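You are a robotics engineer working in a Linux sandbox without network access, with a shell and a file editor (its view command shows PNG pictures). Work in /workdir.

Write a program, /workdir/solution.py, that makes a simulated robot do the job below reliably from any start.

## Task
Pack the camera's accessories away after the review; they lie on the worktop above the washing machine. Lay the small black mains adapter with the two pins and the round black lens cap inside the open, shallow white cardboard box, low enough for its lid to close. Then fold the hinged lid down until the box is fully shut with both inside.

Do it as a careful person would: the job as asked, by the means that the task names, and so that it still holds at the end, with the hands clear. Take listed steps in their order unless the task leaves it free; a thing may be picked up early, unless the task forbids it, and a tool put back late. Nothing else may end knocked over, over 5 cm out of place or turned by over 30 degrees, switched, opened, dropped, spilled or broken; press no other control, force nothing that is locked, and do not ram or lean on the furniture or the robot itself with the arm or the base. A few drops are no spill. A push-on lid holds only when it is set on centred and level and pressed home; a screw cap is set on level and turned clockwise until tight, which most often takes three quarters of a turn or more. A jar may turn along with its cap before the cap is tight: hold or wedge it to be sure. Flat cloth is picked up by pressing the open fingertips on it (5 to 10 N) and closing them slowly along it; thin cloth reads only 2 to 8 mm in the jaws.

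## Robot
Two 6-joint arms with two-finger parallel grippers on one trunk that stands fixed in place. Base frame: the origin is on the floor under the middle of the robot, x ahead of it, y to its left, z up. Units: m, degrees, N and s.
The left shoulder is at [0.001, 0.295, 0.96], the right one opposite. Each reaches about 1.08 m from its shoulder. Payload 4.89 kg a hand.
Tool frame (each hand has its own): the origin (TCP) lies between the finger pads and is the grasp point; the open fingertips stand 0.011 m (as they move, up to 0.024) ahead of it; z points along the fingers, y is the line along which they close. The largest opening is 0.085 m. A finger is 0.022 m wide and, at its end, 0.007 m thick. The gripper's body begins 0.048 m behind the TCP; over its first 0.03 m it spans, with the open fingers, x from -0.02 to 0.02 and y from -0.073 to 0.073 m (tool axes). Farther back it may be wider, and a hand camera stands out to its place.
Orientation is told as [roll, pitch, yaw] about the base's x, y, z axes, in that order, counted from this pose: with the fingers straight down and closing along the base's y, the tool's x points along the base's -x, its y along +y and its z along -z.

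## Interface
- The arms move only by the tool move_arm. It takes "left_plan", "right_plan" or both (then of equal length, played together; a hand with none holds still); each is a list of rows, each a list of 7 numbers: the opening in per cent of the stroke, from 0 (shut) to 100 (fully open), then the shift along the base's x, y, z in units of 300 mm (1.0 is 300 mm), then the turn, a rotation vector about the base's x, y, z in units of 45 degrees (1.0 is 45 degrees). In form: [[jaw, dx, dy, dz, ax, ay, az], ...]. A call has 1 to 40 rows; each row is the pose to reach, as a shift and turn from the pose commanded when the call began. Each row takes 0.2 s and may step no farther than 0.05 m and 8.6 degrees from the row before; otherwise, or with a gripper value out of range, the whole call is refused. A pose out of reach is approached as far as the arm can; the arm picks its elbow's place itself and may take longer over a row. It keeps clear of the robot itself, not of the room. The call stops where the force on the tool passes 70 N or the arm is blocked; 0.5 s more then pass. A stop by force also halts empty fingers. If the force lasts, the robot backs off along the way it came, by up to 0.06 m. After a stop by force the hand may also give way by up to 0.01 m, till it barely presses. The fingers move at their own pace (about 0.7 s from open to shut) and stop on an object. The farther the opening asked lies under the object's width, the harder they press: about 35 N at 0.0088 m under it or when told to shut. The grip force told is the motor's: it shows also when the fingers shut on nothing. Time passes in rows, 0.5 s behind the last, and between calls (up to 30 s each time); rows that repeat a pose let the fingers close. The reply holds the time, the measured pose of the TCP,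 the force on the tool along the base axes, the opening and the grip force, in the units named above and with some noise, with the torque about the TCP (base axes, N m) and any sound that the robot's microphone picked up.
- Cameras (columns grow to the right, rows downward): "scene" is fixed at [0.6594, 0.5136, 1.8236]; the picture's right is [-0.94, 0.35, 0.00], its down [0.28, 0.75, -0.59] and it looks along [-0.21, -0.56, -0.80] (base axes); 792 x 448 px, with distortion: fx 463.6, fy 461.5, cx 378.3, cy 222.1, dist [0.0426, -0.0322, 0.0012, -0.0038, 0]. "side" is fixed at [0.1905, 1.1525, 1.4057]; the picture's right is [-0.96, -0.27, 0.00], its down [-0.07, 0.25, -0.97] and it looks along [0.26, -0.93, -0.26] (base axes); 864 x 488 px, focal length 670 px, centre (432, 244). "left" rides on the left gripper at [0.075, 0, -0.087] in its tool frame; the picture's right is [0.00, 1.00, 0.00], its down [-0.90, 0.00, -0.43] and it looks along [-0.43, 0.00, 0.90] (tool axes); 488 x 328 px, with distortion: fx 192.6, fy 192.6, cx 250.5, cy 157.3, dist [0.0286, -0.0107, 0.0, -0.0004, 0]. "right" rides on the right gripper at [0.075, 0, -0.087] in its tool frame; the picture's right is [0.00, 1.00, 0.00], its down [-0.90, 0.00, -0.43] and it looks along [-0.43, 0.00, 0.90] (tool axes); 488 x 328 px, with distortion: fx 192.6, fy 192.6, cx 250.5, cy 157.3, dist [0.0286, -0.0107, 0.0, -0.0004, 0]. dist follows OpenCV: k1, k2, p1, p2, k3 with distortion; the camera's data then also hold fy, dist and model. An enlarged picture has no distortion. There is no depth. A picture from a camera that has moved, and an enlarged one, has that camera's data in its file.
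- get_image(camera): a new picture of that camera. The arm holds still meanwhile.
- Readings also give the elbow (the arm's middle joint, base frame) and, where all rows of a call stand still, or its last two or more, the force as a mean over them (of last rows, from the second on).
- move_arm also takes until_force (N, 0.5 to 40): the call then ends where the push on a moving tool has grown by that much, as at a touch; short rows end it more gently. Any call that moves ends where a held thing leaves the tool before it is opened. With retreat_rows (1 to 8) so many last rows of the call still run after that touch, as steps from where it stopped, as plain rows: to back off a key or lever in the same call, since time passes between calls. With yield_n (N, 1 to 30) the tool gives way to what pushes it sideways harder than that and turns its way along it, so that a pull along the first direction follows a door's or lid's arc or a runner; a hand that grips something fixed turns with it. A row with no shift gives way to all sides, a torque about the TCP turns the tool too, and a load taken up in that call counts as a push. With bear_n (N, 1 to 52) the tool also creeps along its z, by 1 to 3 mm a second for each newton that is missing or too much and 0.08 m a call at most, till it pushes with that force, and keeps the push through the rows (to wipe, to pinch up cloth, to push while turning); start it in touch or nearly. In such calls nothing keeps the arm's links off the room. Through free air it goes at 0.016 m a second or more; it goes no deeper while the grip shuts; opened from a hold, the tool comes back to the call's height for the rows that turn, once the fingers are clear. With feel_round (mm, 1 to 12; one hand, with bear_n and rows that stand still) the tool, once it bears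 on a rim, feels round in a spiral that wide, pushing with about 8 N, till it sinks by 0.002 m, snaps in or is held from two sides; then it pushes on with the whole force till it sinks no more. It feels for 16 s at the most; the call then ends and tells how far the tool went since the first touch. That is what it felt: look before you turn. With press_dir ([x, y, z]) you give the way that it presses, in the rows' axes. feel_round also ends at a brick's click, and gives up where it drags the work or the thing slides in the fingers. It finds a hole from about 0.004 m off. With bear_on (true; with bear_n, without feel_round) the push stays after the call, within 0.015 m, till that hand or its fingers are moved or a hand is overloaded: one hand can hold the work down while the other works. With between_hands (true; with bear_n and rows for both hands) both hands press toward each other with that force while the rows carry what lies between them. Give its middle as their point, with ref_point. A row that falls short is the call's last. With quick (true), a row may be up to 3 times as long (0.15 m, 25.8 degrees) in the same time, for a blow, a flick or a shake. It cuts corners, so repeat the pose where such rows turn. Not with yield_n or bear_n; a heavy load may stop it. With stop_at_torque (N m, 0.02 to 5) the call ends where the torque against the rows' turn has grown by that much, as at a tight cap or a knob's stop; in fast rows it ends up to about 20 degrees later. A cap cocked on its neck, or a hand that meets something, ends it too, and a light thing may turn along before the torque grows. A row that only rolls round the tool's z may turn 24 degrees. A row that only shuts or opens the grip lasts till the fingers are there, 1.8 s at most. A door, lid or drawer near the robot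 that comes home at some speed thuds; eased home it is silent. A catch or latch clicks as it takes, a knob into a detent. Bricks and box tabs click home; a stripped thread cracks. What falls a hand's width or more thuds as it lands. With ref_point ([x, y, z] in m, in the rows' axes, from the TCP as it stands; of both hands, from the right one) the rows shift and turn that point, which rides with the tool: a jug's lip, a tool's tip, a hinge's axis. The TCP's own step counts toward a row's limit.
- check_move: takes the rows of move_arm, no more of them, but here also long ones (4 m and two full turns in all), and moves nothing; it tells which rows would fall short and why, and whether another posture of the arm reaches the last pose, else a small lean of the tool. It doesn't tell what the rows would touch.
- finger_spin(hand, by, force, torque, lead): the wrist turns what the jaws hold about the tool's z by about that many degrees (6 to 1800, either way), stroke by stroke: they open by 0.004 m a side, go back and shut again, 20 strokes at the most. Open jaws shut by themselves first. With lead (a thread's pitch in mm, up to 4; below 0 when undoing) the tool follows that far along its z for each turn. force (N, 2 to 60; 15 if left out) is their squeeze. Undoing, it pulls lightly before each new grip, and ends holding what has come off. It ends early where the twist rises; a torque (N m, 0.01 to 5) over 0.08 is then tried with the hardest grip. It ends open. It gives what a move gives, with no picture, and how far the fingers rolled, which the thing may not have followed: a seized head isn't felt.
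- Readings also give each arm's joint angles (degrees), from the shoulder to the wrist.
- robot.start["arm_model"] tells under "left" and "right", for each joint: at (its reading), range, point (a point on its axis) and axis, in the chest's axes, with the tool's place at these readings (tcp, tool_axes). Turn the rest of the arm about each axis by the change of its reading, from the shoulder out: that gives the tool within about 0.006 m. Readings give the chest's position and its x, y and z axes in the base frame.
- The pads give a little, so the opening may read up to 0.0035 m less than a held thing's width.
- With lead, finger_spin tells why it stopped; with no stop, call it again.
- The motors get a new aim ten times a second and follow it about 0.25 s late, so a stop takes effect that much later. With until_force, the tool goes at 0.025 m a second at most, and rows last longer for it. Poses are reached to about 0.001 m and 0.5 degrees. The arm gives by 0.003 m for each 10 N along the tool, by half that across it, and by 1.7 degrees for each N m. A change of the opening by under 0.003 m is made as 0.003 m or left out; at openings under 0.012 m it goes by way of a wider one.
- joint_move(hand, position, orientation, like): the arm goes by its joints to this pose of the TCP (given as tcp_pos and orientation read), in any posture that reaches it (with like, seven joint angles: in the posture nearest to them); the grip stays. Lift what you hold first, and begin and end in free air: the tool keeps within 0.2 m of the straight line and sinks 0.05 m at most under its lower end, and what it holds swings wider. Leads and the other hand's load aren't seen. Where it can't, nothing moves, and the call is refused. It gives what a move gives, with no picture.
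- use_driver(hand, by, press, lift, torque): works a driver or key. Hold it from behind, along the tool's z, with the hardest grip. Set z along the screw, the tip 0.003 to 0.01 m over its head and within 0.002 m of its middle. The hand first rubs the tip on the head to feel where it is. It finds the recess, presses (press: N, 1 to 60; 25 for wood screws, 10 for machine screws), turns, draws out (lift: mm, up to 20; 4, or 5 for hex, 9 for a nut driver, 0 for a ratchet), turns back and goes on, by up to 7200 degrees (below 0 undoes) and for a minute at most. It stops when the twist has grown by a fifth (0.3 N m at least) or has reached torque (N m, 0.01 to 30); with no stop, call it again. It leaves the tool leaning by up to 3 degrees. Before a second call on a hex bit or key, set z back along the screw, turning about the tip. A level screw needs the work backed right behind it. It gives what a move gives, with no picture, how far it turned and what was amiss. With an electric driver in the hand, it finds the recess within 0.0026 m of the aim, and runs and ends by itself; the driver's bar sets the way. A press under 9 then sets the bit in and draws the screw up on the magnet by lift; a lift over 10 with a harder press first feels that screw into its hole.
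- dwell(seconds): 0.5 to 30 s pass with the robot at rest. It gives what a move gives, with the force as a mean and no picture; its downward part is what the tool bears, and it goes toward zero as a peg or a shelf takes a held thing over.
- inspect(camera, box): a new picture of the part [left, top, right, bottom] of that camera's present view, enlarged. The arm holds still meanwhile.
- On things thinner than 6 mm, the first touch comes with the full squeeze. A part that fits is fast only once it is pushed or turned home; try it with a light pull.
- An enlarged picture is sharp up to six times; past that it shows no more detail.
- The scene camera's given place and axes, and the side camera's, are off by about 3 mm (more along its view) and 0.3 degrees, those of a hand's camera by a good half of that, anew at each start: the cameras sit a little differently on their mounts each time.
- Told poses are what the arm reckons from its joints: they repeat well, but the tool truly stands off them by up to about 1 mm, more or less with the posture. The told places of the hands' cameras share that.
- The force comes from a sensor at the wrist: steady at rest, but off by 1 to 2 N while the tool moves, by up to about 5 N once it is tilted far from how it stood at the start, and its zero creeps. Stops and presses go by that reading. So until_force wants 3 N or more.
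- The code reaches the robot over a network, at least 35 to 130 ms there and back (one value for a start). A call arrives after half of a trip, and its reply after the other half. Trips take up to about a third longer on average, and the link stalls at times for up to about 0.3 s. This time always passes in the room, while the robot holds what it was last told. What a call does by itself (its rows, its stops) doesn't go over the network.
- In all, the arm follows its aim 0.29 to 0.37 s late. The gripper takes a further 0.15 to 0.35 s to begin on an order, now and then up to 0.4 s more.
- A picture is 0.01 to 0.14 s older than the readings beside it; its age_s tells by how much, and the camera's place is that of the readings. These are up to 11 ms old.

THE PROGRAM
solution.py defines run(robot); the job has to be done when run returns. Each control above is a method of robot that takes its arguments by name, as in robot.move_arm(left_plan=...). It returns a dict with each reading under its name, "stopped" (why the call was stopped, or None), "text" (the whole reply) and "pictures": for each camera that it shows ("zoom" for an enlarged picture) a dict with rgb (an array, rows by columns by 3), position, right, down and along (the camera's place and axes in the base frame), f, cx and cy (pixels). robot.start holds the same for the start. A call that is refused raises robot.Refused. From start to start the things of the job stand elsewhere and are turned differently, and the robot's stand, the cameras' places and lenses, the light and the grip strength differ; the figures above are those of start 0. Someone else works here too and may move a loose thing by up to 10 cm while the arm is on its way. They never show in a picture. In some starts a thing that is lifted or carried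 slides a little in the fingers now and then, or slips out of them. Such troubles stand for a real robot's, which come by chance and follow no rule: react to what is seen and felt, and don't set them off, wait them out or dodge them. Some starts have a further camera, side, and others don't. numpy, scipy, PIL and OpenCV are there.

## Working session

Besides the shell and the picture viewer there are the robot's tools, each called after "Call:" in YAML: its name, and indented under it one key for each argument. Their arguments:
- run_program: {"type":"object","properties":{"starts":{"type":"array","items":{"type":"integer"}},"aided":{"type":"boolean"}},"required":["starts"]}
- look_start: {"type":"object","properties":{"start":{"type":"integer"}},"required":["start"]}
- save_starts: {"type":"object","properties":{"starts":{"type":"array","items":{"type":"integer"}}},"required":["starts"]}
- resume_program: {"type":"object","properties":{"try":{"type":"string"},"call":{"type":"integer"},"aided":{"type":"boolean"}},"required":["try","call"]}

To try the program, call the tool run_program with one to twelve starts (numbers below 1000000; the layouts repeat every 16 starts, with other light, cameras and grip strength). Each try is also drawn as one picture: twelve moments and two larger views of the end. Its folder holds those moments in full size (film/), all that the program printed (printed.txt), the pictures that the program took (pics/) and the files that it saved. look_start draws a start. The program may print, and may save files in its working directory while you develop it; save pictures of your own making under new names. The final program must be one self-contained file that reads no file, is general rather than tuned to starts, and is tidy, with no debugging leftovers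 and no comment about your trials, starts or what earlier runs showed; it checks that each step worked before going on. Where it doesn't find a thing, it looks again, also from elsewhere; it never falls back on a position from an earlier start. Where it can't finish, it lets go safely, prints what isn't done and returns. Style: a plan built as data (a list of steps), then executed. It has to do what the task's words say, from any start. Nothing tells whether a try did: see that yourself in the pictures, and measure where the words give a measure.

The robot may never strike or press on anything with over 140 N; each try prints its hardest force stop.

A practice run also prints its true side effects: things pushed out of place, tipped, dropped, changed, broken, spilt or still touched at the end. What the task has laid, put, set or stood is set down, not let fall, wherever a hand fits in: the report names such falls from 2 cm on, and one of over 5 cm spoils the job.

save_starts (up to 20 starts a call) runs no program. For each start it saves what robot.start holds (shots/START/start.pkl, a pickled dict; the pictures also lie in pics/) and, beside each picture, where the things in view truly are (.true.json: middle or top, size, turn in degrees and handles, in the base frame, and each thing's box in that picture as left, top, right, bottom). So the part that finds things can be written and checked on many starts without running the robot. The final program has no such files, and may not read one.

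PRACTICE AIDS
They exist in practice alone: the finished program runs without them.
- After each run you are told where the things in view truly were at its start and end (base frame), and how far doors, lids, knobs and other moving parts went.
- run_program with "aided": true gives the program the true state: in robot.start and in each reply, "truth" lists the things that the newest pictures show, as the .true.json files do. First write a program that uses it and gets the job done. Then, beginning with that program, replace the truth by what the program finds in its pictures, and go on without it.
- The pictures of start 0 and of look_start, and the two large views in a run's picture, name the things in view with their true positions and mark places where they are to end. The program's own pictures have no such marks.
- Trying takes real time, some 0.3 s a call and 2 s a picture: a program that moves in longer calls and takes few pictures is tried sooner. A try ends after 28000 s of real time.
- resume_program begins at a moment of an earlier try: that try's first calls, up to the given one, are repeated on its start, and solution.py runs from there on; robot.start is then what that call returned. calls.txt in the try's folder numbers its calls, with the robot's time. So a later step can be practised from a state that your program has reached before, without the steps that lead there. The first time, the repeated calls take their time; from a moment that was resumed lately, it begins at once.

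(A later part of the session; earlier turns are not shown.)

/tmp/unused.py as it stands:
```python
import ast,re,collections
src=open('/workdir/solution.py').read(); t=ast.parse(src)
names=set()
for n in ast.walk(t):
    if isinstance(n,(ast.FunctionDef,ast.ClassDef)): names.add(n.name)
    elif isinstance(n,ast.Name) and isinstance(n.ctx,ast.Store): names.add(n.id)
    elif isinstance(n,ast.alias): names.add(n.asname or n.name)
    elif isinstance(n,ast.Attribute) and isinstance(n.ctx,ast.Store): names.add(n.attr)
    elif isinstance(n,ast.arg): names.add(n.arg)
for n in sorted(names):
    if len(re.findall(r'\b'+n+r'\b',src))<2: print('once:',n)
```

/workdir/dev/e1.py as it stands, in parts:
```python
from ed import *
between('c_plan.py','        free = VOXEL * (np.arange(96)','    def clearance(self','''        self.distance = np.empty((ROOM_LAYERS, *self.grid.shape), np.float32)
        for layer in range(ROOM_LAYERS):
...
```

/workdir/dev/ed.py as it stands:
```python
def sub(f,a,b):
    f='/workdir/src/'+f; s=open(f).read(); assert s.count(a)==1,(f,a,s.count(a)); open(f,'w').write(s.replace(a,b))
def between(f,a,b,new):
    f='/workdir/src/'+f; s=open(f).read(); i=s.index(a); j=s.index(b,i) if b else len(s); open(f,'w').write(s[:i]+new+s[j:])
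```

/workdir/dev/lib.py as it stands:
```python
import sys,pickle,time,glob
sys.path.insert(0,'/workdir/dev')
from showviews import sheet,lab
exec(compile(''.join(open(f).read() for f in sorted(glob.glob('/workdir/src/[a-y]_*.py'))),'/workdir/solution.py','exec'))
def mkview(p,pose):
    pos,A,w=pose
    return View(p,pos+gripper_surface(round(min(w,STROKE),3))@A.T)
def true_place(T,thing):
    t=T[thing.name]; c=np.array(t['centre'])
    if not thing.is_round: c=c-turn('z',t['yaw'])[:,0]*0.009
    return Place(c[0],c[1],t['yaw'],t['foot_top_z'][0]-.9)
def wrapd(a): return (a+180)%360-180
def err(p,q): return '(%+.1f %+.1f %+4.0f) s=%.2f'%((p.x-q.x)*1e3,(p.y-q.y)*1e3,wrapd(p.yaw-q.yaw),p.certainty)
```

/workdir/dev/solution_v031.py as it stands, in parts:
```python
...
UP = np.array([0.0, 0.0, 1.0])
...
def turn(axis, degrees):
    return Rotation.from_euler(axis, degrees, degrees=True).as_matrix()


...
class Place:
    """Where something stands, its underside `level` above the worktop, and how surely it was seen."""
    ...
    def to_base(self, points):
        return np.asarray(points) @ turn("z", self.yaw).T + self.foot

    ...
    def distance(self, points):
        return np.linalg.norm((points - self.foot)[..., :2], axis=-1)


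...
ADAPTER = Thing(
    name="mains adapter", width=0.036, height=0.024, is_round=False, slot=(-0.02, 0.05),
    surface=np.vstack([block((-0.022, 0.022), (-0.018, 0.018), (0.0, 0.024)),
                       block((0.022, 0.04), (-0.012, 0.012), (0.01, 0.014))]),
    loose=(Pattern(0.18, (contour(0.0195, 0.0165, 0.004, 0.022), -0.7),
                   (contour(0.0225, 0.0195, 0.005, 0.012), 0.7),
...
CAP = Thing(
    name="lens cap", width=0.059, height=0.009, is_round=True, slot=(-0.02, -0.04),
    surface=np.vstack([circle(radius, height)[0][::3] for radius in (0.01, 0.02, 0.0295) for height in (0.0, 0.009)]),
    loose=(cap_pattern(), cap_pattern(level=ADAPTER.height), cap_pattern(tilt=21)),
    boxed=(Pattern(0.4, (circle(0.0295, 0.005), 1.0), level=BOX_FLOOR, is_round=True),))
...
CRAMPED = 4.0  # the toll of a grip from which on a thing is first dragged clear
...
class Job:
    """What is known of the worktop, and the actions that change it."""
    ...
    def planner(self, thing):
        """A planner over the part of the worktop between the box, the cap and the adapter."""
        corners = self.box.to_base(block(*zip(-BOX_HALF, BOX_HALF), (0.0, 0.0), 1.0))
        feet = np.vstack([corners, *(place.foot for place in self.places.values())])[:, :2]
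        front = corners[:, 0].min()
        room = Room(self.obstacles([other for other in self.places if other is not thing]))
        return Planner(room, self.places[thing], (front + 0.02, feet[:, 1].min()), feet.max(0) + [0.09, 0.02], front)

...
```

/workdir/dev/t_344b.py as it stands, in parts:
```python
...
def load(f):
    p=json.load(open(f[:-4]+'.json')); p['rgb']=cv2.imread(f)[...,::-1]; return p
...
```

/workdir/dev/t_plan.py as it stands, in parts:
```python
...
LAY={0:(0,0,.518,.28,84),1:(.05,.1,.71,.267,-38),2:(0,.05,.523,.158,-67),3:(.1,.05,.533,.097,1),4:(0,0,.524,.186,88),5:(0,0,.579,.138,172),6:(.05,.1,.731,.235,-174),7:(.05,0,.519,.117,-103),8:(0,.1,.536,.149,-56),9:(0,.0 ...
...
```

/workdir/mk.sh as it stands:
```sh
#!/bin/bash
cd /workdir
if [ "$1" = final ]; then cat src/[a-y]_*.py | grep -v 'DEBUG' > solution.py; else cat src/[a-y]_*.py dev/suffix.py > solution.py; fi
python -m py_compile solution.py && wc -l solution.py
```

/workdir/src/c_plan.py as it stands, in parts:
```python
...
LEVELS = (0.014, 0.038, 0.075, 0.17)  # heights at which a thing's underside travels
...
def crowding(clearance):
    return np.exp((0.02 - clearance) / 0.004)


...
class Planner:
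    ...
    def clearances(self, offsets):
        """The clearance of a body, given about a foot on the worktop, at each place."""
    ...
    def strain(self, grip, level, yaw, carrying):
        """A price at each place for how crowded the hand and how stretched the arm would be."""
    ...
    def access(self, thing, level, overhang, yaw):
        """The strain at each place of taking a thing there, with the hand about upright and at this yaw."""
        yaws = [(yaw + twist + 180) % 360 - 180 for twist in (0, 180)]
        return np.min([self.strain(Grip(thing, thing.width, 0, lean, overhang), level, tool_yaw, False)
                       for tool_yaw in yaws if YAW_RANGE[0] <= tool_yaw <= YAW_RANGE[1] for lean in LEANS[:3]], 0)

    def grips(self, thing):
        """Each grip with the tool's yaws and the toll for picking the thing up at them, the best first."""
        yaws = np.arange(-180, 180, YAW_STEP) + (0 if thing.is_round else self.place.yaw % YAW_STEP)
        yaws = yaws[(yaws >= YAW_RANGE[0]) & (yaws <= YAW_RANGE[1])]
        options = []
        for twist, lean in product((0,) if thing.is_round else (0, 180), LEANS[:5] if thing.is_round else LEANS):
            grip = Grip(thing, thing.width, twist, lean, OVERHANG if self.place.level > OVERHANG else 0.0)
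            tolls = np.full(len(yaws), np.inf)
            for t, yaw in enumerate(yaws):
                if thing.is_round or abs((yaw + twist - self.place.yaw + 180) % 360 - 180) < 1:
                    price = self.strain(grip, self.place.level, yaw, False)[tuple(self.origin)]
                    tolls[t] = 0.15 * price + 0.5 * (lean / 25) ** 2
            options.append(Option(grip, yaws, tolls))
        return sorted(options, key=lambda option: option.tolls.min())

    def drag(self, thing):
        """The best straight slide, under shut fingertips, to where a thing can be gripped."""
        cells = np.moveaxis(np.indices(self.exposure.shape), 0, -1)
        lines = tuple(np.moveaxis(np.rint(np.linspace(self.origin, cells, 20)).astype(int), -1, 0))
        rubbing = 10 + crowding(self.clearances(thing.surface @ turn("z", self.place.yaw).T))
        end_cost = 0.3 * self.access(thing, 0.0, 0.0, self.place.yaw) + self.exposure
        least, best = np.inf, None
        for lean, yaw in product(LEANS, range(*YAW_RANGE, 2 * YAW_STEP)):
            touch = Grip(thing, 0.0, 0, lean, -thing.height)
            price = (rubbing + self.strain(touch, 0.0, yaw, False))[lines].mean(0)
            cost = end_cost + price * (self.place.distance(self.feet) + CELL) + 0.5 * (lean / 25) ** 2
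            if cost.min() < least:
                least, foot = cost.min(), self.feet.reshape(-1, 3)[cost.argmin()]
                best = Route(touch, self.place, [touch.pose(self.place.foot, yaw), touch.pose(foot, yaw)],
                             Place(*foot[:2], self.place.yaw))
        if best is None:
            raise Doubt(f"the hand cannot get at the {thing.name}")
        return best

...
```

View /workdir/s344.png

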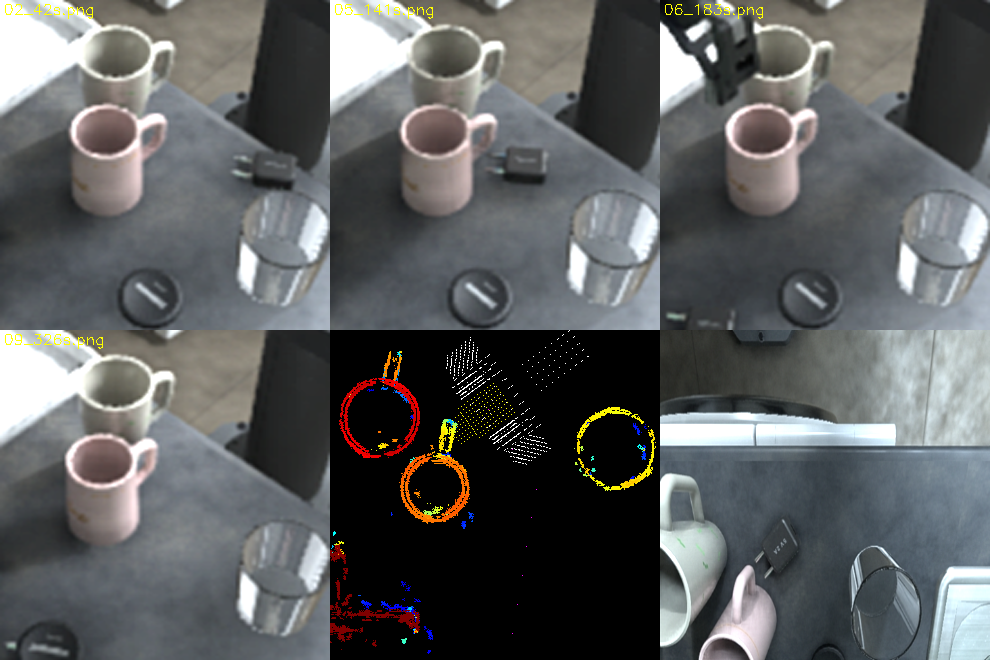

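```bash
cd /workdir
cat > dev/e2.py <<'EOF'
from ed import *
sub('c_plan.py','''    def grips(self, thing):
''','''    def snagging(self, thing):
        """A price at each place for how closely the thing itself, lifted from there, would pass something tall."""
        lift = UP * (self.place.level + LEVELS[1])
        return crowding(self.clearances(thing.surface @ turn("z", self.place.yaw).T + lift))

    def grips(self, thing):
''')
sub('c_plan.py','''        options = []
        for twist, lean in product(''','''        options, snagging = [], self.snagging(thing)
        for twist, lean in product(''')
sub('c_plan.py','price = self.strain(grip, self.place.level, yaw, False)[tuple(self.origin)]','price = (self.strain(grip, self.place.level, yaw, False) + snagging)[tuple(self.origin)]')
sub('c_plan.py','end_cost = 0.3 * self.access(thing, 0.0, 0.0, self.place.yaw) + self.exposure','end_cost = 0.3 * (self.access(thing, 0.0, 0.0, self.place.yaw) + self.snagging(thing)) + self.exposure')
EOF
python dev/e2.py
cat > dev/t_snag.py <<'EOF'
from lib import *
from t_plan import LAY
d='runs/031_start344'; F=np.load(d+'/fixtures.npy')-[0,.1,0]
def job(dx,dy,x,y,yaw):
    j=Job.__new__(Job); j.box=Place(.6+dx,-.21+dy,0); j.lid_angle=98; j.fixtures=F+[dx,dy,0]
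    j.places={CAP:Place(.72+dx,.16+dy,0),ADAPTER:Place(x+dx,y+dy,yaw)}; return j
def show(tag,j):
    out=[]
    for n in range(4):
        p=j.planner(ADAPTER); toll=p.grips(ADAPTER)[0].tolls.min(); own=.02-.004*np.log(p.snagging(ADAPTER)[tuple(p.origin)])
        out.append('toll %.1f own %.0f'%(toll,own*1e3))
        if toll<=CRAMPED: break
        try: r=p.drag(ADAPTER)
        except Trouble as e: out.append('NO DRAG'); break
        out.append('drag %.0f lean %d >'%(1e3*r.start.distance(r.end.foot),r.grip.lean)); j.places[ADAPTER]=r.end
    print(tag,*out,flush=True)
if sys.argv[1]=='lay':
    show('344',job(0,.1,.580,.096,306))
    for s,(dx,dy,x,y,yaw) in LAY.items(): show(s,job(dx,dy,x-.009*np.cos(np.radians(yaw)),y-.009*np.sin(np.radians(yaw)),yaw))
else:
    rng=np.random.default_rng(1); n=0; tall=cKDTree(F[F[:,2]>.95,:2])
    while n<22:
        dx,dy,x,y,yaw=LAY[rng.integers(16)]; a=rng.uniform(0,6.3); r=rng.uniform(.05,.1); x+=r*np.cos(a); y+=r*np.sin(a)
        S=Place(x,y,yaw).to_base(ADAPTER.surface)[:,:2]
        if x<.52 or any(np.linalg.norm(S-c,axis=1).min()<R for c,R in(((.641,.048),.037),((.571,-.007),.036),((.62,.225),.036),((.72,.16),.031))) or tall.query(S)[0].min()>.008: continue
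        n+=1; show('(%.3f %.3f %d)'%(x,y,yaw),job(dx,dy,x,y,yaw))
EOF
python dev/t_snag.py lay > /tmp/a.txt & python dev/t_snag.py rand > /tmp/b.txt; wait; cat /tmp/a.txt /tmp/b.txt
```

```text
344 toll 22.9 own 0 drag 25 lean 0 > toll 1.1 own 14
0 toll 0.6 own 48
1 toll 1.8 own 30
2 toll 1.1 own 54
3 toll 0.2 own 34
4 toll 0.6 own 38
5 toll 4.7 own 33 drag 34 lean 0 > toll 0.3 own 25
6 toll 3.0 own 40
7 toll 0.0 own 67
8 toll 1.8 own 50
9 toll 0.2 own 34
10 toll 0.1 own 52
11 toll 0.2 own 22
12 toll 0.1 own 40
13 toll 0.1 own 47
14 toll 0.1 own 40
15 toll 0.0 own 36
(0.550 0.070 -56) toll 11.3 own 4 drag 55 lean 10 > toll 0.5 own 23
(0.605 0.166 -109) toll 27.1 own 0 drag 22 lean -10 > toll 0.6 own 16
(0.563 0.197 84) toll inf own 0 drag 65 lean -10 > toll 0.4 own 23
(0.545 0.198 21) toll 22.4 own 0 drag 59 lean -10 > toll 0.4 own 22
(0.587 0.276 21) toll inf own 0 drag 51 lean 10 > toll 0.6 own 34
(0.574 0.108 -67) toll 3.2 own 8
(0.602 0.165 6) toll inf own 0 drag 50 lean -10 > toll 0.4 own 36
(0.588 0.085 -90) toll 33.3 own 0 drag 49 lean 10 > toll 0.6 own 28
(0.597 0.163 6) toll inf own 4 drag 42 lean -10 > toll 0.3 own 32
(0.561 0.219 -67) toll inf own 0 drag 97 lean -25 > toll 0.3 own 20
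(0.589 0.113 -103) toll 16.4 own 4 drag 32 lean 0 > toll 0.4 own 24
(0.533 0.226 6) toll 8.3 own 4 drag 107 lean 0 > toll 0.2 own 42
(0.560 0.237 84) toll inf own 0 drag 105 lean 40 > toll 0.3 own 26
(0.574 0.102 -56) toll 22.5 own 0 drag 24 lean 0 > toll 1.4 own 16
(0.561 0.240 -91) toll inf own 0 drag 96 lean 40 > toll 0.2 own 29
(0.573 0.277 -91) toll inf own 0 drag 21 lean 10 > toll 1.4 own 14
(0.560 0.230 -91) toll inf own 0 drag 86 lean 40 > toll 0.2 own 29
(0.558 0.240 84) toll inf own 0 drag 88 lean 40 > toll 0.3 own 20
(0.658 0.278 -174) toll inf own 0 drag 36 lean -10 > toll 0.2 own 20
(0.637 0.166 6) toll inf own 0 drag 80 lean -10 > toll 0.4 own 36
(0.602 0.099 -109) toll inf own 0 drag 48 lean 10 > toll 0.8 own 18
(0.568 0.184 -90) toll inf own 0 drag 47 lean -10 > toll 0.4 own 27
```

```bash
cd /workdir; ./mk.sh
```

```text
1230 solution.py
```

Call:
resume_program:
  try: "031_start344"
  call: 111
  aided: true

```text
start 344: the program ran to its end; ended at 520 s after 211 calls; force stops 0; side effects: none; picture: runs/032_start344/film.png
truly, at the start (base frame, m): mains adapter middle [0.536, 0.249, 0.912], turned -56.0 degrees; camera box inside top [0.6, -0.11, 0.903], turned -90.0 degrees; lens cap middle [0.72, 0.26, 0.905], turned -90.0 degrees; camera box lid middle [0.7, -0.111, 1.026], turned to 98.0 degrees (shut 0.0, open 150.0); right heat dial middle [0.8, -0.162, 1.192], turned to 0.0 degrees (shut 0.0, open 300.0); camera box middle [0.6, -0.11, 0.918], turned -90.0 degrees; fryer timer dial middle [0.806, -0.054, 1.192], turned to 0.0 degrees (shut 0.0, open 300.0); guide leaflet middle [0.6, -0.055, 0.904], its own corners [[0.548, -0.023, 0.904], [0.552, -0.093, 0.904], [0.652, -0.087, 0.904], [0.648, -0.018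, 0.904]], 100% lying open; right fryer drawer middle [0.818, -0.171, 0.996], slid to 0.0 (shut 0.0, open 0.2); latte mug middle [0.571, 0.093, 0.964], turned 166.0 degrees; left heat dial middle [0.812, 0.054, 1.192], turned to 0.0 degrees (shut 0.0, open 300.0); crumpled wrapper middle [0.942, -0.178, 1.251], its own corners [[0.882, -0.1, 1.237], [0.868, -0.24, 1.239], [0.997, -0.264, 1.236], [1.013, -0.117, 1.234]], 77% lying open
truly, at the end (base frame, m): mains adapter middle [0.573, -0.06, 0.916], turned 116.0 degrees; camera box inside top [0.6, -0.11, 0.903], turned -90.0 degrees; lens cap middle [0.596, -0.135, 0.908], turned -73.0 degrees; camera box lid middle [0.6, -0.11, 0.939], turned to -0.0 degrees (shut 0.0, open 150.0); tumbler middle [0.62, 0.325, 0.946], turned -90.0 degrees; right heat dial middle [0.8, -0.162, 1.192], turned to 0.0 degrees (shut 0.0, open 300.0); tea mug middle [0.641, 0.148, 0.954], turned 167.0 degrees; latte mug middle [0.571, 0.093, 0.964], turned 166.0 degrees
truly, parts that move: camera box lid turns from 0 (shut) to 150 (open) degrees: 98 at the start, -0 to 98 on the way, -0 at the end; right heat dial turns from 0 (shut) to 300 (open) degrees: 0 at the start, 0 to 0 on the way, 0 at the end; fryer timer dial turns from 0 (shut) to 300 (open) degrees: 0 at the start, 0 to 0 on the way, 0 at the end; right fryer drawer slides from 0 (shut) to 200 (open) mm: 0 at the start, 0 to 0 on the way, 0 at the end; left heat dial turns from 0 (shut) to 300 (open) degrees: 0 at the start, 0 to 0 on the way, 0 at the end; left fryer drawer slides from 0 (shut) to 200 (open) mm: 0 at the start, 0 to 0 on the way, 0 at the end; small cabinet door turns from 0 (shut) to 100 (open) degrees: 0 at the start, 0 to 0 on the way, 0 at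 the end; tap spout turns from 0 (shut) to 60 (open) degrees: 0 at the start, 0 to 0 on the way, 0 at the end
Done.
```

```bash
cd /workdir; grep -v '^[0-9]*   [lr] ' runs/032_start344/log.txt | cut -c1-140 | head -13; ./mk.sh final; awk 'length>120{print FILENAME": "FNR": "length}' solution.py; python /tmp/unused.py; grep -n 'open(\|truth\|pickle\|DEBUG' solution.py; md5sum solution.py; diff dev/solution_v031.py solution.py
```

```text
209 BOX (0.5997 -0.1089 0 L0.000 c1.57) 98.25 [0.6, -0.11, 0.918] -90.0 98.0
209 SEE lens cap 36 (0.7189 0.2603 0 L0.000 c1.96) err -1.1 +0.3 yaw +0 L0.000 tilt 0
209 SEE mains adapter 36 (0.5795 0.1962 307 L0.000 c1.53) err -2.1 +2.0 yaw +0 L0.000 tilt 0
244 SEE lens cap 3 (0.7195 0.2601 0 L0.000 c2.65) err -0.5 +0.1 yaw +0 L0.000 tilt 0
250 SEE mains adapter 3 (0.5805 0.1965 306 L0.000 c1.92) err -1.1 +2.3 yaw -1 L0.000 tilt 0
250 DRAG mains adapter lean 0 yaw -60.0 (0.5805 0.1965 306 L0.000 c1.92) (0.5720 0.2200 306 L0.000 c0.00)
264 EARLY -1.3
274 SEE mains adapter 3 (0.5696 0.2189 310 L0.000 c1.93) err -3.0 +0.7 yaw +3 L0.000 tilt 0
281 SEE lens cap 3 (0.7193 0.2600 0 L0.000 c2.79) err -0.7 +0.0 yaw +0 L0.000 tilt 0
281 CARRY mains adapter lean 0 yaw -50>-65 cost 3.9 toll 1.3 clear 16 top 0.963 (0.8016 0.2189 -65 L0.000 c0.00)
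296 EARLY -0.7
309 EARLY -0.7
319 SEE mains adapter 3 (0.8025 0.2198 293 L0.000 c1.63) err -0.7 +3.7 yaw -2 L0.000 tilt 0
1167 solution.py
17bad84b9e2bed98a23d7e559c810ca8  solution.py
612a613,617
>     def snagging(self, thing):
>         """A price at each place for how closely the thing itself, lifted from there, would pass something tall."""
>         lift = UP * (self.place.level + LEVELS[1])
>         return crowding(self.clearances(thing.surface @ turn("z", self.place.yaw).T + lift))
> 
617c622
<         options = []
---
>         options, snagging = [], self.snagging(thing)
623c628
<                     price = self.strain(grip, self.place.level, yaw, False)[tuple(self.origin)]
---
>                     price = (self.strain(grip, self.place.level, yaw, False) + snagging)[tuple(self.origin)]
633c638
<         end_cost = 0.3 * self.access(thing, 0.0, 0.0, self.place.yaw) + self.exposure
---
>         end_cost = 0.3 * (self.access(thing, 0.0, 0.0, self.place.yaw) + self.snagging(thing)) + self.exposure
```

Call:
run_program:
  starts: [353,356,357,358,360,361,362,363,364,365,366,367]
  aided: false

```text
start 353: the program ran to its end; ended at 361 s after 187 calls; force stops 0; side effects: none; picture: runs/033_start353/film.png
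truly, at the start (base frame, m): mains adapter middle [0.76, 0.367, 0.912], turned -38.0 degrees; camera box inside top [0.65, -0.11, 0.903], turned -90.0 degrees; lens cap middle [0.77, 0.26, 0.905], turned -90.0 degrees; camera box lid middle [0.75, -0.111, 1.026], turned to 98.0 degrees (shut 0.0, open 150.0)
truly, at the end (base frame, m): mains adapter middle [0.634, -0.066, 0.916], turned -94.0 degrees; camera box inside top [0.65, -0.11, 0.903], turned -90.0 degrees; lens cap middle [0.646, -0.145, 0.908], turned -91.0 degrees; camera box lid middle [0.65, -0.11, 0.939], turned to -0.0 degrees (shut 0.0, open 150.0); tumbler middle [0.67, 0.325, 0.946], turned -90.0 degrees
truly, parts that move: camera box lid turns from 0 (shut) to 150 (open) degrees: 98 at the start, -0 to 98 on the way, -0 at the end; fryer timer dial turns from 0 (shut) to 300 (open) degrees: 0 at the start, 0 to 0 on the way, 0 at the end; right heat dial turns from 0 (shut) to 300 (open) degrees: 0 at the start, 0 to 0 on the way, 0 at the end; left heat dial turns from 0 (shut) to 300 (open) degrees: 0 at the start, 0 to 0 on the way, 0 at the end; left fryer drawer slides from 0 (shut) to 200 (open) mm: 0 at the start, 0 to 0 on the way, 0 at the end; right fryer drawer slides from 0 (shut) to 200 (open) mm: 0 at the start, 0 to 0 on the way, 0 at the end; program dial turns from 0 (shut) to 324 (open) degrees: 0 at the start, 0 to 0 on the way, 0 at the end; tap spout turns from 0 (shut) to 60 (open) degrees: 0 at the start, 0 to 0 on the way, 0 at the end
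Done.

start 356: the program ran to its end; ended at 392 s after 212 calls; force stops 0; side effects: none; picture: runs/033_start356/film.png
truly, at the start (base frame, m): mains adapter middle [0.524, 0.186, 0.912], turned 88.0 degrees; camera box inside top [0.6, -0.21, 0.903], turned -90.0 degrees; lens cap middle [0.72, 0.16, 0.905], turned -90.0 degrees; camera box lid middle [0.7, -0.211, 1.026], turned to 98.0 degrees (shut 0.0, open 150.0); latte mug middle [0.571, -0.007, 0.964], turned 166.0 degrees; tumbler middle [0.62, 0.225, 0.946], turned -90.0 degrees; right heat dial middle [0.8, -0.262, 1.192], turned to 0.0 degrees (shut 0.0, open 300.0); tea mug middle [0.641, 0.048, 0.954], turned 167.0 degrees; fryer timer dial middle [0.806, -0.154, 1.192], turned to 0.0 degrees (shut 0.0, open 300.0); left heat dial middle [0.812, -0.046, 1.192], turned to 0.0 degrees (shut 0.0, open 300.0); camera box middle [0.6, -0.21, 0.918], turned -90.0 degrees; guide leaflet middle [0.6, -0.155, 0.904], its own corners [[0.548, -0.123, 0.904], [0.552, -0.193, 0.904], [0.652, -0.187, 0.904], [0.648, -0.118, 0.904]], 100% lying open; soap drawer middle [0.543, 0.154, 0.791], slid to 0.0 (shut 0.0, open 0.19)
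truly, at the end (base frame, m): mains adapter middle [0.577, -0.165, 0.916], turned 115.0 degrees; camera box inside top [0.6, -0.21, 0.903], turned -90.0 degrees; lens cap middle [0.599, -0.246, 0.908], turned -74.0 degrees; camera box lid middle [0.6, -0.21, 0.939], turned to -0.0 degrees (shut 0.0, open 150.0); right heat dial middle [0.8, -0.262, 1.192], turned to 0.0 degrees (shut 0.0, open 300.0); tumbler middle [0.62, 0.225, 0.946], turned -90.0 degrees; camera box middle [0.6, -0.21, 0.918], turned -90.0 degrees; fryer timer dial middle [0.806, -0.154, 1.192], turned to 0.0 degrees (shut 0.0, open 300.0); right fryer drawer middle [0.818, -0.271, 0.996], slid to 0.0 (shut 0.0, open 0.2); guide leaflet middle [0.6, -0.155, 0.904], its own corners [[0.548, -0.123, 0.904], [0.552, -0.193, 0.904], [0.652, -0.188, 0.904], [0.648, -0.118, 0.904]], 100% lying open
truly, parts that move: camera box lid turns from 0 (shut) to 150 (open) degrees: 98 at the start, -0 to 98 on the way, -0 at the end; right heat dial turns from 0 (shut) to 300 (open) degrees: 0 at the start, 0 to 0 on the way, 0 at the end; fryer timer dial turns from 0 (shut) to 300 (open) degrees: 0 at the start, 0 to 0 on the way, 0 at the end; left heat dial turns from 0 (shut) to 300 (open) degrees: 0 at the start, 0 to 0 on the way, 0 at the end; soap drawer slides from 0 (shut) to 190 (open) mm: 0 at the start, 0 to 0 on the way, 0 at the end; left fryer drawer slides from 0 (shut) to 200 (open) mm: 0 at the start, 0 to 0 on the way, 0 at the end; right fryer drawer slides from 0 (shut) to 200 (open) mm: 0 at the start, 0 to 0 on the way, 0 at the end; small cabinet door turns from 0 (shut) to 100 (open) degrees: 0 at the start, 0 to 0 on the way, 0 at the end
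Trying to set the adapter in a clear place near the cap: the fingers did not close on the mains adapter.
Done.

start 357: the program ran to its end; ended at 409 s after 226 calls; force stops 0; side effects: none; picture: runs/033_start357/film.png
truly, at the start (base frame, m): mains adapter middle [0.579, 0.138, 0.912], turned 172.0 degrees; camera box inside top [0.6, -0.21, 0.903], turned -90.0 degrees; lens cap middle [0.72, 0.16, 0.905], turned -90.0 degrees; camera box lid middle [0.7, -0.21, 1.026], turned to 98.0 degrees (shut 0.0, open 150.0); latte mug middle [0.571, -0.007, 0.964], turned 166.0 degrees; tea mug middle [0.641, 0.048, 0.954], turned 167.0 degrees; tumbler middle [0.62, 0.225, 0.946], turned -90.0 degrees; guide leaflet middle [0.6, -0.155, 0.904], its own corners [[0.548, -0.123, 0.904], [0.552, -0.193, 0.904], [0.652, -0.187, 0.904], [0.648, -0.117, 0.904]], 100% lying open; left heat dial middle [0.812, -0.046, 1.192], turned to 0.0 degrees (shut 0.0, open 300.0)
truly, at the end (base frame, m): mains adapter middle [0.558, -0.156, 0.916], turned -120.0 degrees; camera box inside top [0.6, -0.21, 0.903], turned -90.0 degrees; lens cap middle [0.586, -0.221, 0.908], turned -134.0 degrees; camera box lid middle [0.6, -0.21, 0.939], turned to -0.0 degrees (shut 0.0, open 150.0); right heat dial middle [0.801, -0.262, 1.192], turned to 0.0 degrees (shut 0.0, open 300.0); tumbler middle [0.62, 0.225, 0.946], turned -90.0 degrees; camera box middle [0.6, -0.21, 0.918], turned -90.0 degrees; fryer timer dial middle [0.806, -0.154, 1.192], turned to 0.0 degrees (shut 0.0, open 300.0); right fryer drawer middle [0.818, -0.271, 0.996], slid to 0.0 (shut 0.0, open 0.2); guide leaflet middle [0.606, -0.155, 0.904], its own corners [[0.56, -0.115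, 0.904], [0.553, -0.185, 0.904], [0.652, -0.195, 0.904], [0.659, -0.125, 0.904]], 100% lying open
truly, parts that move: camera box lid turns from 0 (shut) to 150 (open) degrees: 98 at the start, -0 to 98 on the way, -0 at the end; left heat dial turns from 0 (shut) to 300 (open) degrees: 0 at the start, 0 to 0 on the way, 0 at the end; fryer timer dial turns from 0 (shut) to 300 (open) degrees: 0 at the start, 0 to 0 on the way, 0 at the end; right heat dial turns from 0 (shut) to 300 (open) degrees: 0 at the start, 0 to 0 on the way, 0 at the end; left fryer drawer slides from 0 (shut) to 200 (open) mm: 0 at the start, 0 to 0 on the way, 0 at the end; right fryer drawer slides from 0 (shut) to 200 (open) mm: 0 at the start, 0 to 0 on the way, 0 at the end; small cabinet door turns from 0 (shut) to 100 (open) degrees: 0 at the start, 0 to 0 on the way, 0 at the end; tap spout turns from 0 (shut) to 60 (open) degrees: 0 at the start, 0 to 0 on the way, 0 at the end
Trying to set the adapter in a clear place near the cap: the fingers did not come down on the mains adapter.
Done.

start 358: the program ran to its end; ended at 428 s after 237 calls; force stops 0; side effects: none; picture: runs/033_start358/film.png
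truly, at the start (base frame, m): mains adapter middle [0.781, 0.335, 0.912], turned -174.0 degrees; camera box inside top [0.65, -0.11, 0.903], turned -90.0 degrees; lens cap middle [0.77, 0.26, 0.905], turned -90.0 degrees; camera box lid middle [0.75, -0.111, 1.026], turned to 98.0 degrees (shut 0.0, open 150.0); latte mug middle [0.621, 0.093, 0.964], turned 166.0 degrees
truly, at the end (base frame, m): mains adapter middle [0.642, -0.056, 0.916], turned 99.0 degrees; camera box inside top [0.65, -0.11, 0.903], turned -90.0 degrees; lens cap middle [0.645, -0.133, 0.908], turned -54.0 degrees; camera box lid middle [0.65, -0.11, 0.939], turned to -0.0 degrees (shut 0.0, open 150.0); tumbler middle [0.67, 0.325, 0.946], turned -90.0 degrees
truly, parts that move: camera box lid turns from 0 (shut) to 150 (open) degrees: 98 at the start, -0 to 98 on the way, -0 at the end; fryer timer dial turns from 0 (shut) to 300 (open) degrees: 0 at the start, 0 to 0 on the way, 0 at the end; right heat dial turns from 0 (shut) to 300 (open) degrees: 0 at the start, 0 to 0 on the way, 0 at the end; left heat dial turns from 0 (shut) to 300 (open) degrees: 0 at the start, 0 to 0 on the way, 0 at the end; left fryer drawer slides from 0 (shut) to 200 (open) mm: 0 at the start, 0 to 0 on the way, 0 at the end; right fryer drawer slides from 0 (shut) to 200 (open) mm: 0 at the start, 0 to 0 on the way, 0 at the end; washer power button slides from 0 (shut) to 2 (open) mm: -0 at the start, -0 to -0 on the way, -0 at the end; program dial turns from 0 (shut) to 324 (open) degrees: 0 at the start, 0 to 0 on the way, 0 at the end
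Trying to rest the cap on the adapter for a deep grip: the lens cap slipped out of the fingers.
Done.

start 360: the program ran to its end; ended at 415 s after 229 calls; force stops 0; side effects: none; picture: runs/033_start360/film.png
truly, at the start (base frame, m): mains adapter middle [0.536, 0.249, 0.912], turned -56.0 degrees; camera box inside top [0.6, -0.11, 0.903], turned -90.0 degrees; lens cap middle [0.72, 0.26, 0.905], turned -90.0 degrees; camera box lid middle [0.7, -0.11, 1.026], turned to 98.0 degrees (shut 0.0, open 150.0); latte mug middle [0.571, 0.093, 0.964], turned 166.0 degrees; tea mug middle [0.641, 0.148, 0.954], turned 167.0 degrees; tumbler middle [0.62, 0.325, 0.946], turned -90.0 degrees; left heat dial middle [0.812, 0.054, 1.192], turned to 0.0 degrees (shut 0.0, open 300.0); fryer timer dial middle [0.806, -0.054, 1.192], turned to 0.0 degrees (shut 0.0, open 300.0)
truly, at the end (base frame, m): mains adapter middle [0.577, -0.064, 0.916], turned -4.0 degrees; camera box inside top [0.6, -0.11, 0.903], turned -90.0 degrees; lens cap middle [0.6, -0.133, 0.908], turned -72.0 degrees; camera box lid middle [0.6, -0.11, 0.939], turned to -0.0 degrees (shut 0.0, open 150.0); tumbler middle [0.62, 0.325, 0.946], turned -90.0 degrees; right heat dial middle [0.801, -0.162, 1.192], turned to 0.0 degrees (shut 0.0, open 300.0); tea mug middle [0.641, 0.148, 0.954], turned 167.0 degrees; latte mug middle [0.571, 0.093, 0.964], turned 166.0 degrees
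truly, parts that move: camera box lid turns from 0 (shut) to 150 (open) degrees: 98 at the start, -0 to 98 on the way, -0 at the end; left heat dial turns from 0 (shut) to 300 (open) degrees: 0 at the start, 0 to 0 on the way, 0 at the end; fryer timer dial turns from 0 (shut) to 300 (open) degrees: 0 at the start, 0 to 0 on the way, 0 at the end; right heat dial turns from 0 (shut) to 300 (open) degrees: 0 at the start, 0 to 0 on the way, 0 at the end; left fryer drawer slides from 0 (shut) to 200 (open) mm: 0 at the start, 0 to 0 on the way, 0 at the end; right fryer drawer slides from 0 (shut) to 200 (open) mm: 0 at the start, 0 to 0 on the way, 0 at the end; small cabinet door turns from 0 (shut) to 100 (open) degrees: 0 at the start, 0 to 0 on the way, 0 at the end; tap spout turns from 0 (shut) to 60 (open) degrees: 0 at the start, 0 to 0 on the way, 0 at the end
Trying to set the adapter in a clear place near the cap: the fingers did not close on the mains adapter.
Done.

start 361: the program ran to its end; ended at 526 s after 279 calls; force stops 0; side effects: none; picture: runs/033_start361/film.png
truly, at the start (base frame, m): mains adapter middle [0.56, 0.18, 0.912], turned -90.0 degrees; camera box inside top [0.6, -0.16, 0.903], turned -90.0 degrees; lens cap middle [0.72, 0.21, 0.905], turned -90.0 degrees; camera box lid middle [0.7, -0.16, 1.026], turned to 98.0 degrees (shut 0.0, open 150.0); latte mug middle [0.571, 0.043, 0.964], turned 166.0 degrees; tea mug middle [0.641, 0.098, 0.954], turned 167.0 degrees
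truly, at the end (base frame, m): mains adapter middle [0.566, -0.118, 0.916], turned -124.0 degrees; camera box inside top [0.6, -0.16, 0.903], turned -90.0 degrees; lens cap middle [0.596, -0.189, 0.908], turned -57.0 degrees; camera box lid middle [0.6, -0.16, 0.939], turned to -0.0 degrees (shut 0.0, open 150.0); tumbler middle [0.62, 0.275, 0.946], turned -90.0 degrees; right heat dial middle [0.801, -0.212, 1.192], turned to 0.0 degrees (shut 0.0, open 300.0); camera box middle [0.6, -0.16, 0.918], turned -90.0 degrees
truly, parts that move: camera box lid turns from 0 (shut) to 150 (open) degrees: 98 at the start, -0 to 98 on the way, -0 at the end; fryer timer dial turns from 0 (shut) to 300 (open) degrees: 0 at the start, 0 to 0 on the way, 0 at the end; left heat dial turns from 0 (shut) to 300 (open) degrees: 0 at the start, 0 to 0 on the way, 0 at the end; right heat dial turns from 0 (shut) to 300 (open) degrees: 0 at the start, 0 to 0 on the way, 0 at the end; left fryer drawer slides from 0 (shut) to 200 (open) mm: 0 at the start, 0 to 0 on the way, 0 at the end; right fryer drawer slides from 0 (shut) to 200 (open) mm: 0 at the start, 0 to 0 on the way, 0 at the end; small cabinet door turns from 0 (shut) to 100 (open) degrees: 0 at the start, 0 to 0 on the way, 0 at the end; tap spout turns from 0 (shut) to 60 (open) degrees: 0 at the start, 0 to 0 on the way, 0 at the end
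Done.

start 362: the program ran to its end; ended at 359 s after 188 calls; force stops 0; side effects: none; picture: runs/033_start362/film.png
truly, at the start (base frame, m): mains adapter middle [0.565, 0.27, 0.912], turned -91.0 degrees; camera box inside top [0.65, -0.21, 0.903], turned -90.0 degrees; lens cap middle [0.77, 0.16, 0.905], turned -90.0 degrees; camera box lid middle [0.75, -0.211, 1.026], turned to 98.0 degrees (shut 0.0, open 150.0); latte mug middle [0.621, -0.007, 0.964], turned 166.0 degrees
truly, at the end (base frame, m): mains adapter middle [0.611, -0.167, 0.916], turned -123.0 degrees; camera box inside top [0.65, -0.21, 0.903], turned -90.0 degrees; lens cap middle [0.649, -0.231, 0.908], turned -54.0 degrees; camera box lid middle [0.65, -0.21, 0.939], turned to -0.0 degrees (shut 0.0, open 150.0); right heat dial middle [0.85, -0.262, 1.192], turned to 0.0 degrees (shut 0.0, open 300.0); tumbler middle [0.67, 0.225, 0.946], turned -90.0 degrees; camera box middle [0.65, -0.21, 0.918], turned -90.0 degrees
truly, parts that move: camera box lid turns from 0 (shut) to 150 (open) degrees: 98 at the start, -0 to 98 on the way, -0 at the end; left heat dial turns from 0 (shut) to 300 (open) degrees: 0 at the start, 0 to 0 on the way, 0 at the end; fryer timer dial turns from 0 (shut) to 300 (open) degrees: 0 at the start, 0 to 0 on the way, 0 at the end; right heat dial turns from 0 (shut) to 300 (open) degrees: 0 at the start, 0 to 0 on the way, 0 at the end; left fryer drawer slides from 0 (shut) to 200 (open) mm: 0 at the start, 0 to 0 on the way, 0 at the end; right fryer drawer slides from 0 (shut) to 200 (open) mm: 0 at the start, 0 to 0 on the way, 0 at the end; washer power button slides from 0 (shut) to 2 (open) mm: -0 at the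 start, -0 to -0 on the way, -0 at the end; tap spout turns from 0 (shut) to 60 (open) degrees: 0 at the start, 0 to 0 on the way, 0 at the end
Done.

start 363: the program ran to its end; ended at 364 s after 187 calls; force stops 0; side effects: none; picture: runs/033_start363/film.png
truly, at the start (base frame, m): mains adapter middle [0.581, 0.309, 0.912], turned 21.0 degrees; camera box inside top [0.65, -0.16, 0.903], turned -90.0 degrees; lens cap middle [0.77, 0.21, 0.905], turned -90.0 degrees; camera box lid middle [0.75, -0.161, 1.026], turned to 98.0 degrees (shut 0.0, open 150.0); latte mug middle [0.621, 0.043, 0.964], turned 166.0 degrees; camera box middle [0.65, -0.16, 0.918], turned -90.0 degrees; right heat dial middle [0.85, -0.212, 1.192], turned to 0.0 degrees (shut 0.0, open 300.0)
truly, at the end (base frame, m): mains adapter middle [0.642, -0.115, 0.916], turned 84.0 degrees; camera box inside top [0.65, -0.16, 0.903], turned -90.0 degrees; lens cap middle [0.646, -0.196, 0.908], turned -134.0 degrees; camera box lid middle [0.65, -0.16, 0.939], turned to -0.0 degrees (shut 0.0, open 150.0); tumbler middle [0.67, 0.275, 0.946], turned -90.0 degrees; right heat dial middle [0.85, -0.212, 1.192], turned to 0.0 degrees (shut 0.0, open 300.0)
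truly, parts that move: camera box lid turns from 0 (shut) to 150 (open) degrees: 98 at the start, -0 to 98 on the way, -0 at the end; right heat dial turns from 0 (shut) to 300 (open) degrees: 0 at the start, 0 to 0 on the way, 0 at the end; fryer timer dial turns from 0 (shut) to 300 (open) degrees: 0 at the start, 0 to 0 on the way, 0 at the end; left heat dial turns from 0 (shut) to 300 (open) degrees: 0 at the start, 0 to 0 on the way, 0 at the end; left fryer drawer slides from 0 (shut) to 200 (open) mm: 0 at the start, 0 to 0 on the way, 0 at the end; right fryer drawer slides from 0 (shut) to 200 (open) mm: 0 at the start, 0 to 0 on the way, 0 at the end; program dial turns from 0 (shut) to 324 (open) degrees: 0 at the start, 0 to 0 on the way, 0 at the end; tap spout turns from 0 (shut) to 60 (open) degrees: 0 at the start, 0 to 0 on the way, 0 at the end
Done.

start 364: the program ran to its end; ended at 351 s after 187 calls; force stops 0; side effects: none; picture: runs/033_start364/film.png
truly, at the start (base frame, m): mains adapter middle [0.581, 0.197, 0.912], turned -109.0 degrees; camera box inside top [0.65, -0.16, 0.903], turned -90.0 degrees; lens cap middle [0.77, 0.21, 0.905], turned -90.0 degrees; camera box lid middle [0.75, -0.16, 1.026], turned to 98.0 degrees (shut 0.0, open 150.0); latte mug middle [0.621, 0.043, 0.964], turned 166.0 degrees
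truly, at the end (base frame, m): mains adapter middle [0.612, -0.115, 0.916], turned -124.0 degrees; camera box inside top [0.65, -0.16, 0.903], turned -90.0 degrees; lens cap middle [0.642, -0.181, 0.908], turned -72.0 degrees; camera box lid middle [0.65, -0.16, 0.939], turned to -0.0 degrees (shut 0.0, open 150.0); tumbler middle [0.67, 0.275, 0.946], turned -90.0 degrees; right heat dial middle [0.851, -0.212, 1.192], turned to 0.0 degrees (shut 0.0, open 300.0)
truly, parts that move: camera box lid turns from 0 (shut) to 150 (open) degrees: 98 at the start, -0 to 98 on the way, -0 at the end; fryer timer dial turns from 0 (shut) to 300 (open) degrees: 0 at the start, 0 to 0 on the way, 0 at the end; left heat dial turns from 0 (shut) to 300 (open) degrees: 0 at the start, 0 to 0 on the way, 0 at the end; right heat dial turns from 0 (shut) to 300 (open) degrees: 0 at the start, 0 to 0 on the way, 0 at the end; left fryer drawer slides from 0 (shut) to 200 (open) mm: 0 at the start, 0 to 0 on the way, 0 at the end; right fryer drawer slides from 0 (shut) to 200 (open) mm: 0 at the start, 0 to 0 on the way, 0 at the end; program dial turns from 0 (shut) to 324 (open) degrees: 0 at the start, 0 to 0 on the way, 0 at the end; tap spout turns from 0 (shut) to 60 (open) degrees: 0 at the start, 0 to 0 on the way, 0 at the end
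Done.

start 365: the program ran to its end; ended at 288 s after 164 calls; force stops 0; side effects: none; picture: runs/033_start365/film.png
truly, at the start (base frame, m): mains adapter middle [0.779, 0.313, 0.912], turned 158.0 degrees; camera box inside top [0.65, -0.16, 0.903], turned -90.0 degrees; lens cap middle [0.77, 0.21, 0.905], turned -90.0 degrees; camera box lid middle [0.75, -0.16, 1.026], turned to 98.0 degrees (shut 0.0, open 150.0)
truly, at the end (base frame, m): mains adapter middle [0.676, -0.107, 0.916], turned 54.0 degrees; camera box inside top [0.65, -0.16, 0.903], turned -90.0 degrees; lens cap middle [0.635, -0.173, 0.908], turned -120.0 degrees; camera box lid middle [0.65, -0.16, 0.939], turned to -0.0 degrees (shut 0.0, open 150.0); tumbler middle [0.67, 0.275, 0.946], turned -90.0 degrees; right heat dial middle [0.851, -0.212, 1.192], turned to 0.0 degrees (shut 0.0, open 300.0)
truly, parts that move: camera box lid turns from 0 (shut) to 150 (open) degrees: 98 at the start, -0 to 98 on the way, -0 at the end; fryer timer dial turns from 0 (shut) to 300 (open) degrees: 0 at the start, 0 to 0 on the way, 0 at the end; left heat dial turns from 0 (shut) to 300 (open) degrees: 0 at the start, 0 to 0 on the way, 0 at the end; right heat dial turns from 0 (shut) to 300 (open) degrees: 0 at the start, 0 to 0 on the way, 0 at the end; left fryer drawer slides from 0 (shut) to 200 (open) mm: 0 at the start, 0 to 0 on the way, 0 at the end; right fryer drawer slides from 0 (shut) to 200 (open) mm: 0 at the start, 0 to 0 on the way, 0 at the end; program dial turns from 0 (shut) to 324 (open) degrees: 0 at the start, 0 to 0 on the way, 0 at the end; tap spout turns from 0 (shut) to 60 (open) degrees: 0 at the start, 0 to 0 on the way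, 0 at the end
Done.

start 366: the program ran to its end; ended at 340 s after 187 calls; force stops 0; side effects: none; picture: runs/033_start366/film.png
truly, at the start (base frame, m): mains adapter middle [0.577, 0.152, 0.912], turned 129.0 degrees; camera box inside top [0.65, -0.16, 0.903], turned -90.0 degrees; lens cap middle [0.77, 0.21, 0.905], turned -90.0 degrees; camera box lid middle [0.75, -0.161, 1.026], turned to 98.0 degrees (shut 0.0, open 150.0); right heat dial middle [0.85, -0.212, 1.192], turned to 0.0 degrees (shut 0.0, open 300.0); latte mug middle [0.621, 0.043, 0.964], turned 166.0 degrees; camera box middle [0.65, -0.16, 0.918], turned -90.0 degrees; tea mug middle [0.691, 0.098, 0.954], turned 167.0 degrees; fryer timer dial middle [0.856, -0.104, 1.192], turned to 0.0 degrees (shut 0.0, open 300.0); tumbler middle [0.67, 0.275, 0.946], turned -90.0 degrees; guide leaflet middle [0.65, -0.105, 0.904], its own corners [[0.598, -0.073, 0.904], [0.602, -0.143, 0.904], [0.702, -0.137, 0.904], [0.698, -0.068, 0.904]], 100% lying open; right fryer drawer middle [0.868, -0.221, 0.996], slid to 0.0 (shut 0.0, open 0.2); left heat dial middle [0.862, 0.004, 1.192], turned to 0.0 degrees (shut 0.0, open 300.0)
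truly, at the end (base frame, m): mains adapter middle [0.615, -0.107, 0.916], turned 145.0 degrees; camera box inside top [0.65, -0.16, 0.903], turned -90.0 degrees; lens cap middle [0.644, -0.184, 0.908], turned -60.0 degrees; camera box lid middle [0.65, -0.16, 0.939], turned to -0.0 degrees (shut 0.0, open 150.0); tumbler middle [0.67, 0.275, 0.946], turned -90.0 degrees; right heat dial middle [0.85, -0.212, 1.192], turned to 0.0 degrees (shut 0.0, open 300.0)
truly, parts that move: camera box lid turns from 0 (shut) to 150 (open) degrees: 98 at the start, -0 to 98 on the way, -0 at the end; right heat dial turns from 0 (shut) to 300 (open) degrees: 0 at the start, 0 to 0 on the way, 0 at the end; fryer timer dial turns from 0 (shut) to 300 (open) degrees: 0 at the start, 0 to 0 on the way, 0 at the end; right fryer drawer slides from 0 (shut) to 200 (open) mm: 0 at the start, 0 to 0 on the way, 0 at the end; left heat dial turns from 0 (shut) to 300 (open) degrees: 0 at the start, 0 to 0 on the way, 0 at the end; left fryer drawer slides from 0 (shut) to 200 (open) mm: 0 at the start, 0 to 0 on the way, 0 at the end; program dial turns from 0 (shut) to 324 (open) degrees: 0 at the start, 0 to 0 on the way, 0 at the end; tap spout turns from 0 (shut) to 60 (open) degrees: 0 at the start, 0 to 0 on the way, 0 at the end
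Done.

start 367: the program ran to its end; ended at 341 s after 187 calls; force stops 0; side effects: none; picture: runs/033_start367/film.png
truly, at the start (base frame, m): mains adapter middle [0.649, 0.192, 0.912], turned 6.0 degrees; camera box inside top [0.7, -0.16, 0.903], turned -90.0 degrees; lens cap middle [0.82, 0.21, 0.905], turned -90.0 degrees; camera box lid middle [0.8, -0.161, 1.026], turned to 98.0 degrees (shut 0.0, open 150.0); camera box middle [0.7, -0.16, 0.918], turned -90.0 degrees; guide leaflet middle [0.7, -0.105, 0.904], its own corners [[0.648, -0.073, 0.904], [0.652, -0.143, 0.904], [0.752, -0.138, 0.904], [0.748, -0.068, 0.904]], 100% lying open; right heat dial middle [0.9, -0.212, 1.192], turned to 0.0 degrees (shut 0.0, open 300.0); latte mug middle [0.671, 0.043, 0.964], turned 166.0 degrees; fryer timer dial middle [0.906, -0.104, 1.192], turned to 0.0 degrees (shut 0.0, open 300.0); tumbler middle [0.72, 0.275, 0.946], turned -90.0 degrees; tea mug middle [0.741, 0.098, 0.954], turned 167.0 degrees
truly, at the end (base frame, m): mains adapter middle [0.689, -0.11, 0.916], turned 82.0 degrees; camera box inside top [0.7, -0.16, 0.903], turned -90.0 degrees; lens cap middle [0.695, -0.186, 0.908], turned -136.0 degrees; camera box lid middle [0.7, -0.16, 0.939], turned to -0.0 degrees (shut 0.0, open 150.0); tumbler middle [0.72, 0.275, 0.946], turned -90.0 degrees
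truly, parts that move: camera box lid turns from 0 (shut) to 150 (open) degrees: 98 at the start, -0 to 98 on the way, -0 at the end; right heat dial turns from 0 (shut) to 300 (open) degrees: 0 at the start, 0 to 0 on the way, 0 at the end; fryer timer dial turns from 0 (shut) to 300 (open) degrees: 0 at the start, 0 to 0 on the way, 0 at the end; left heat dial turns from 0 (shut) to 300 (open) degrees: 0 at the start, 0 to 0 on the way, 0 at the end; left fryer drawer slides from 0 (shut) to 200 (open) mm: 0 at the start, 0 to 0 on the way, 0 at the end; right fryer drawer slides from 0 (shut) to 200 (open) mm: 0 at the start, 0 to 0 on the way, 0 at the end; program dial turns from 0 (shut) to 324 (open) degrees: 0 at the start, 0 to 0 on the way, 0 at the end; washer power button slides from 0 (shut) to 2 (open) mm: -0 at the start, -0 to -0 on the way, -0 at the end
Done.
```

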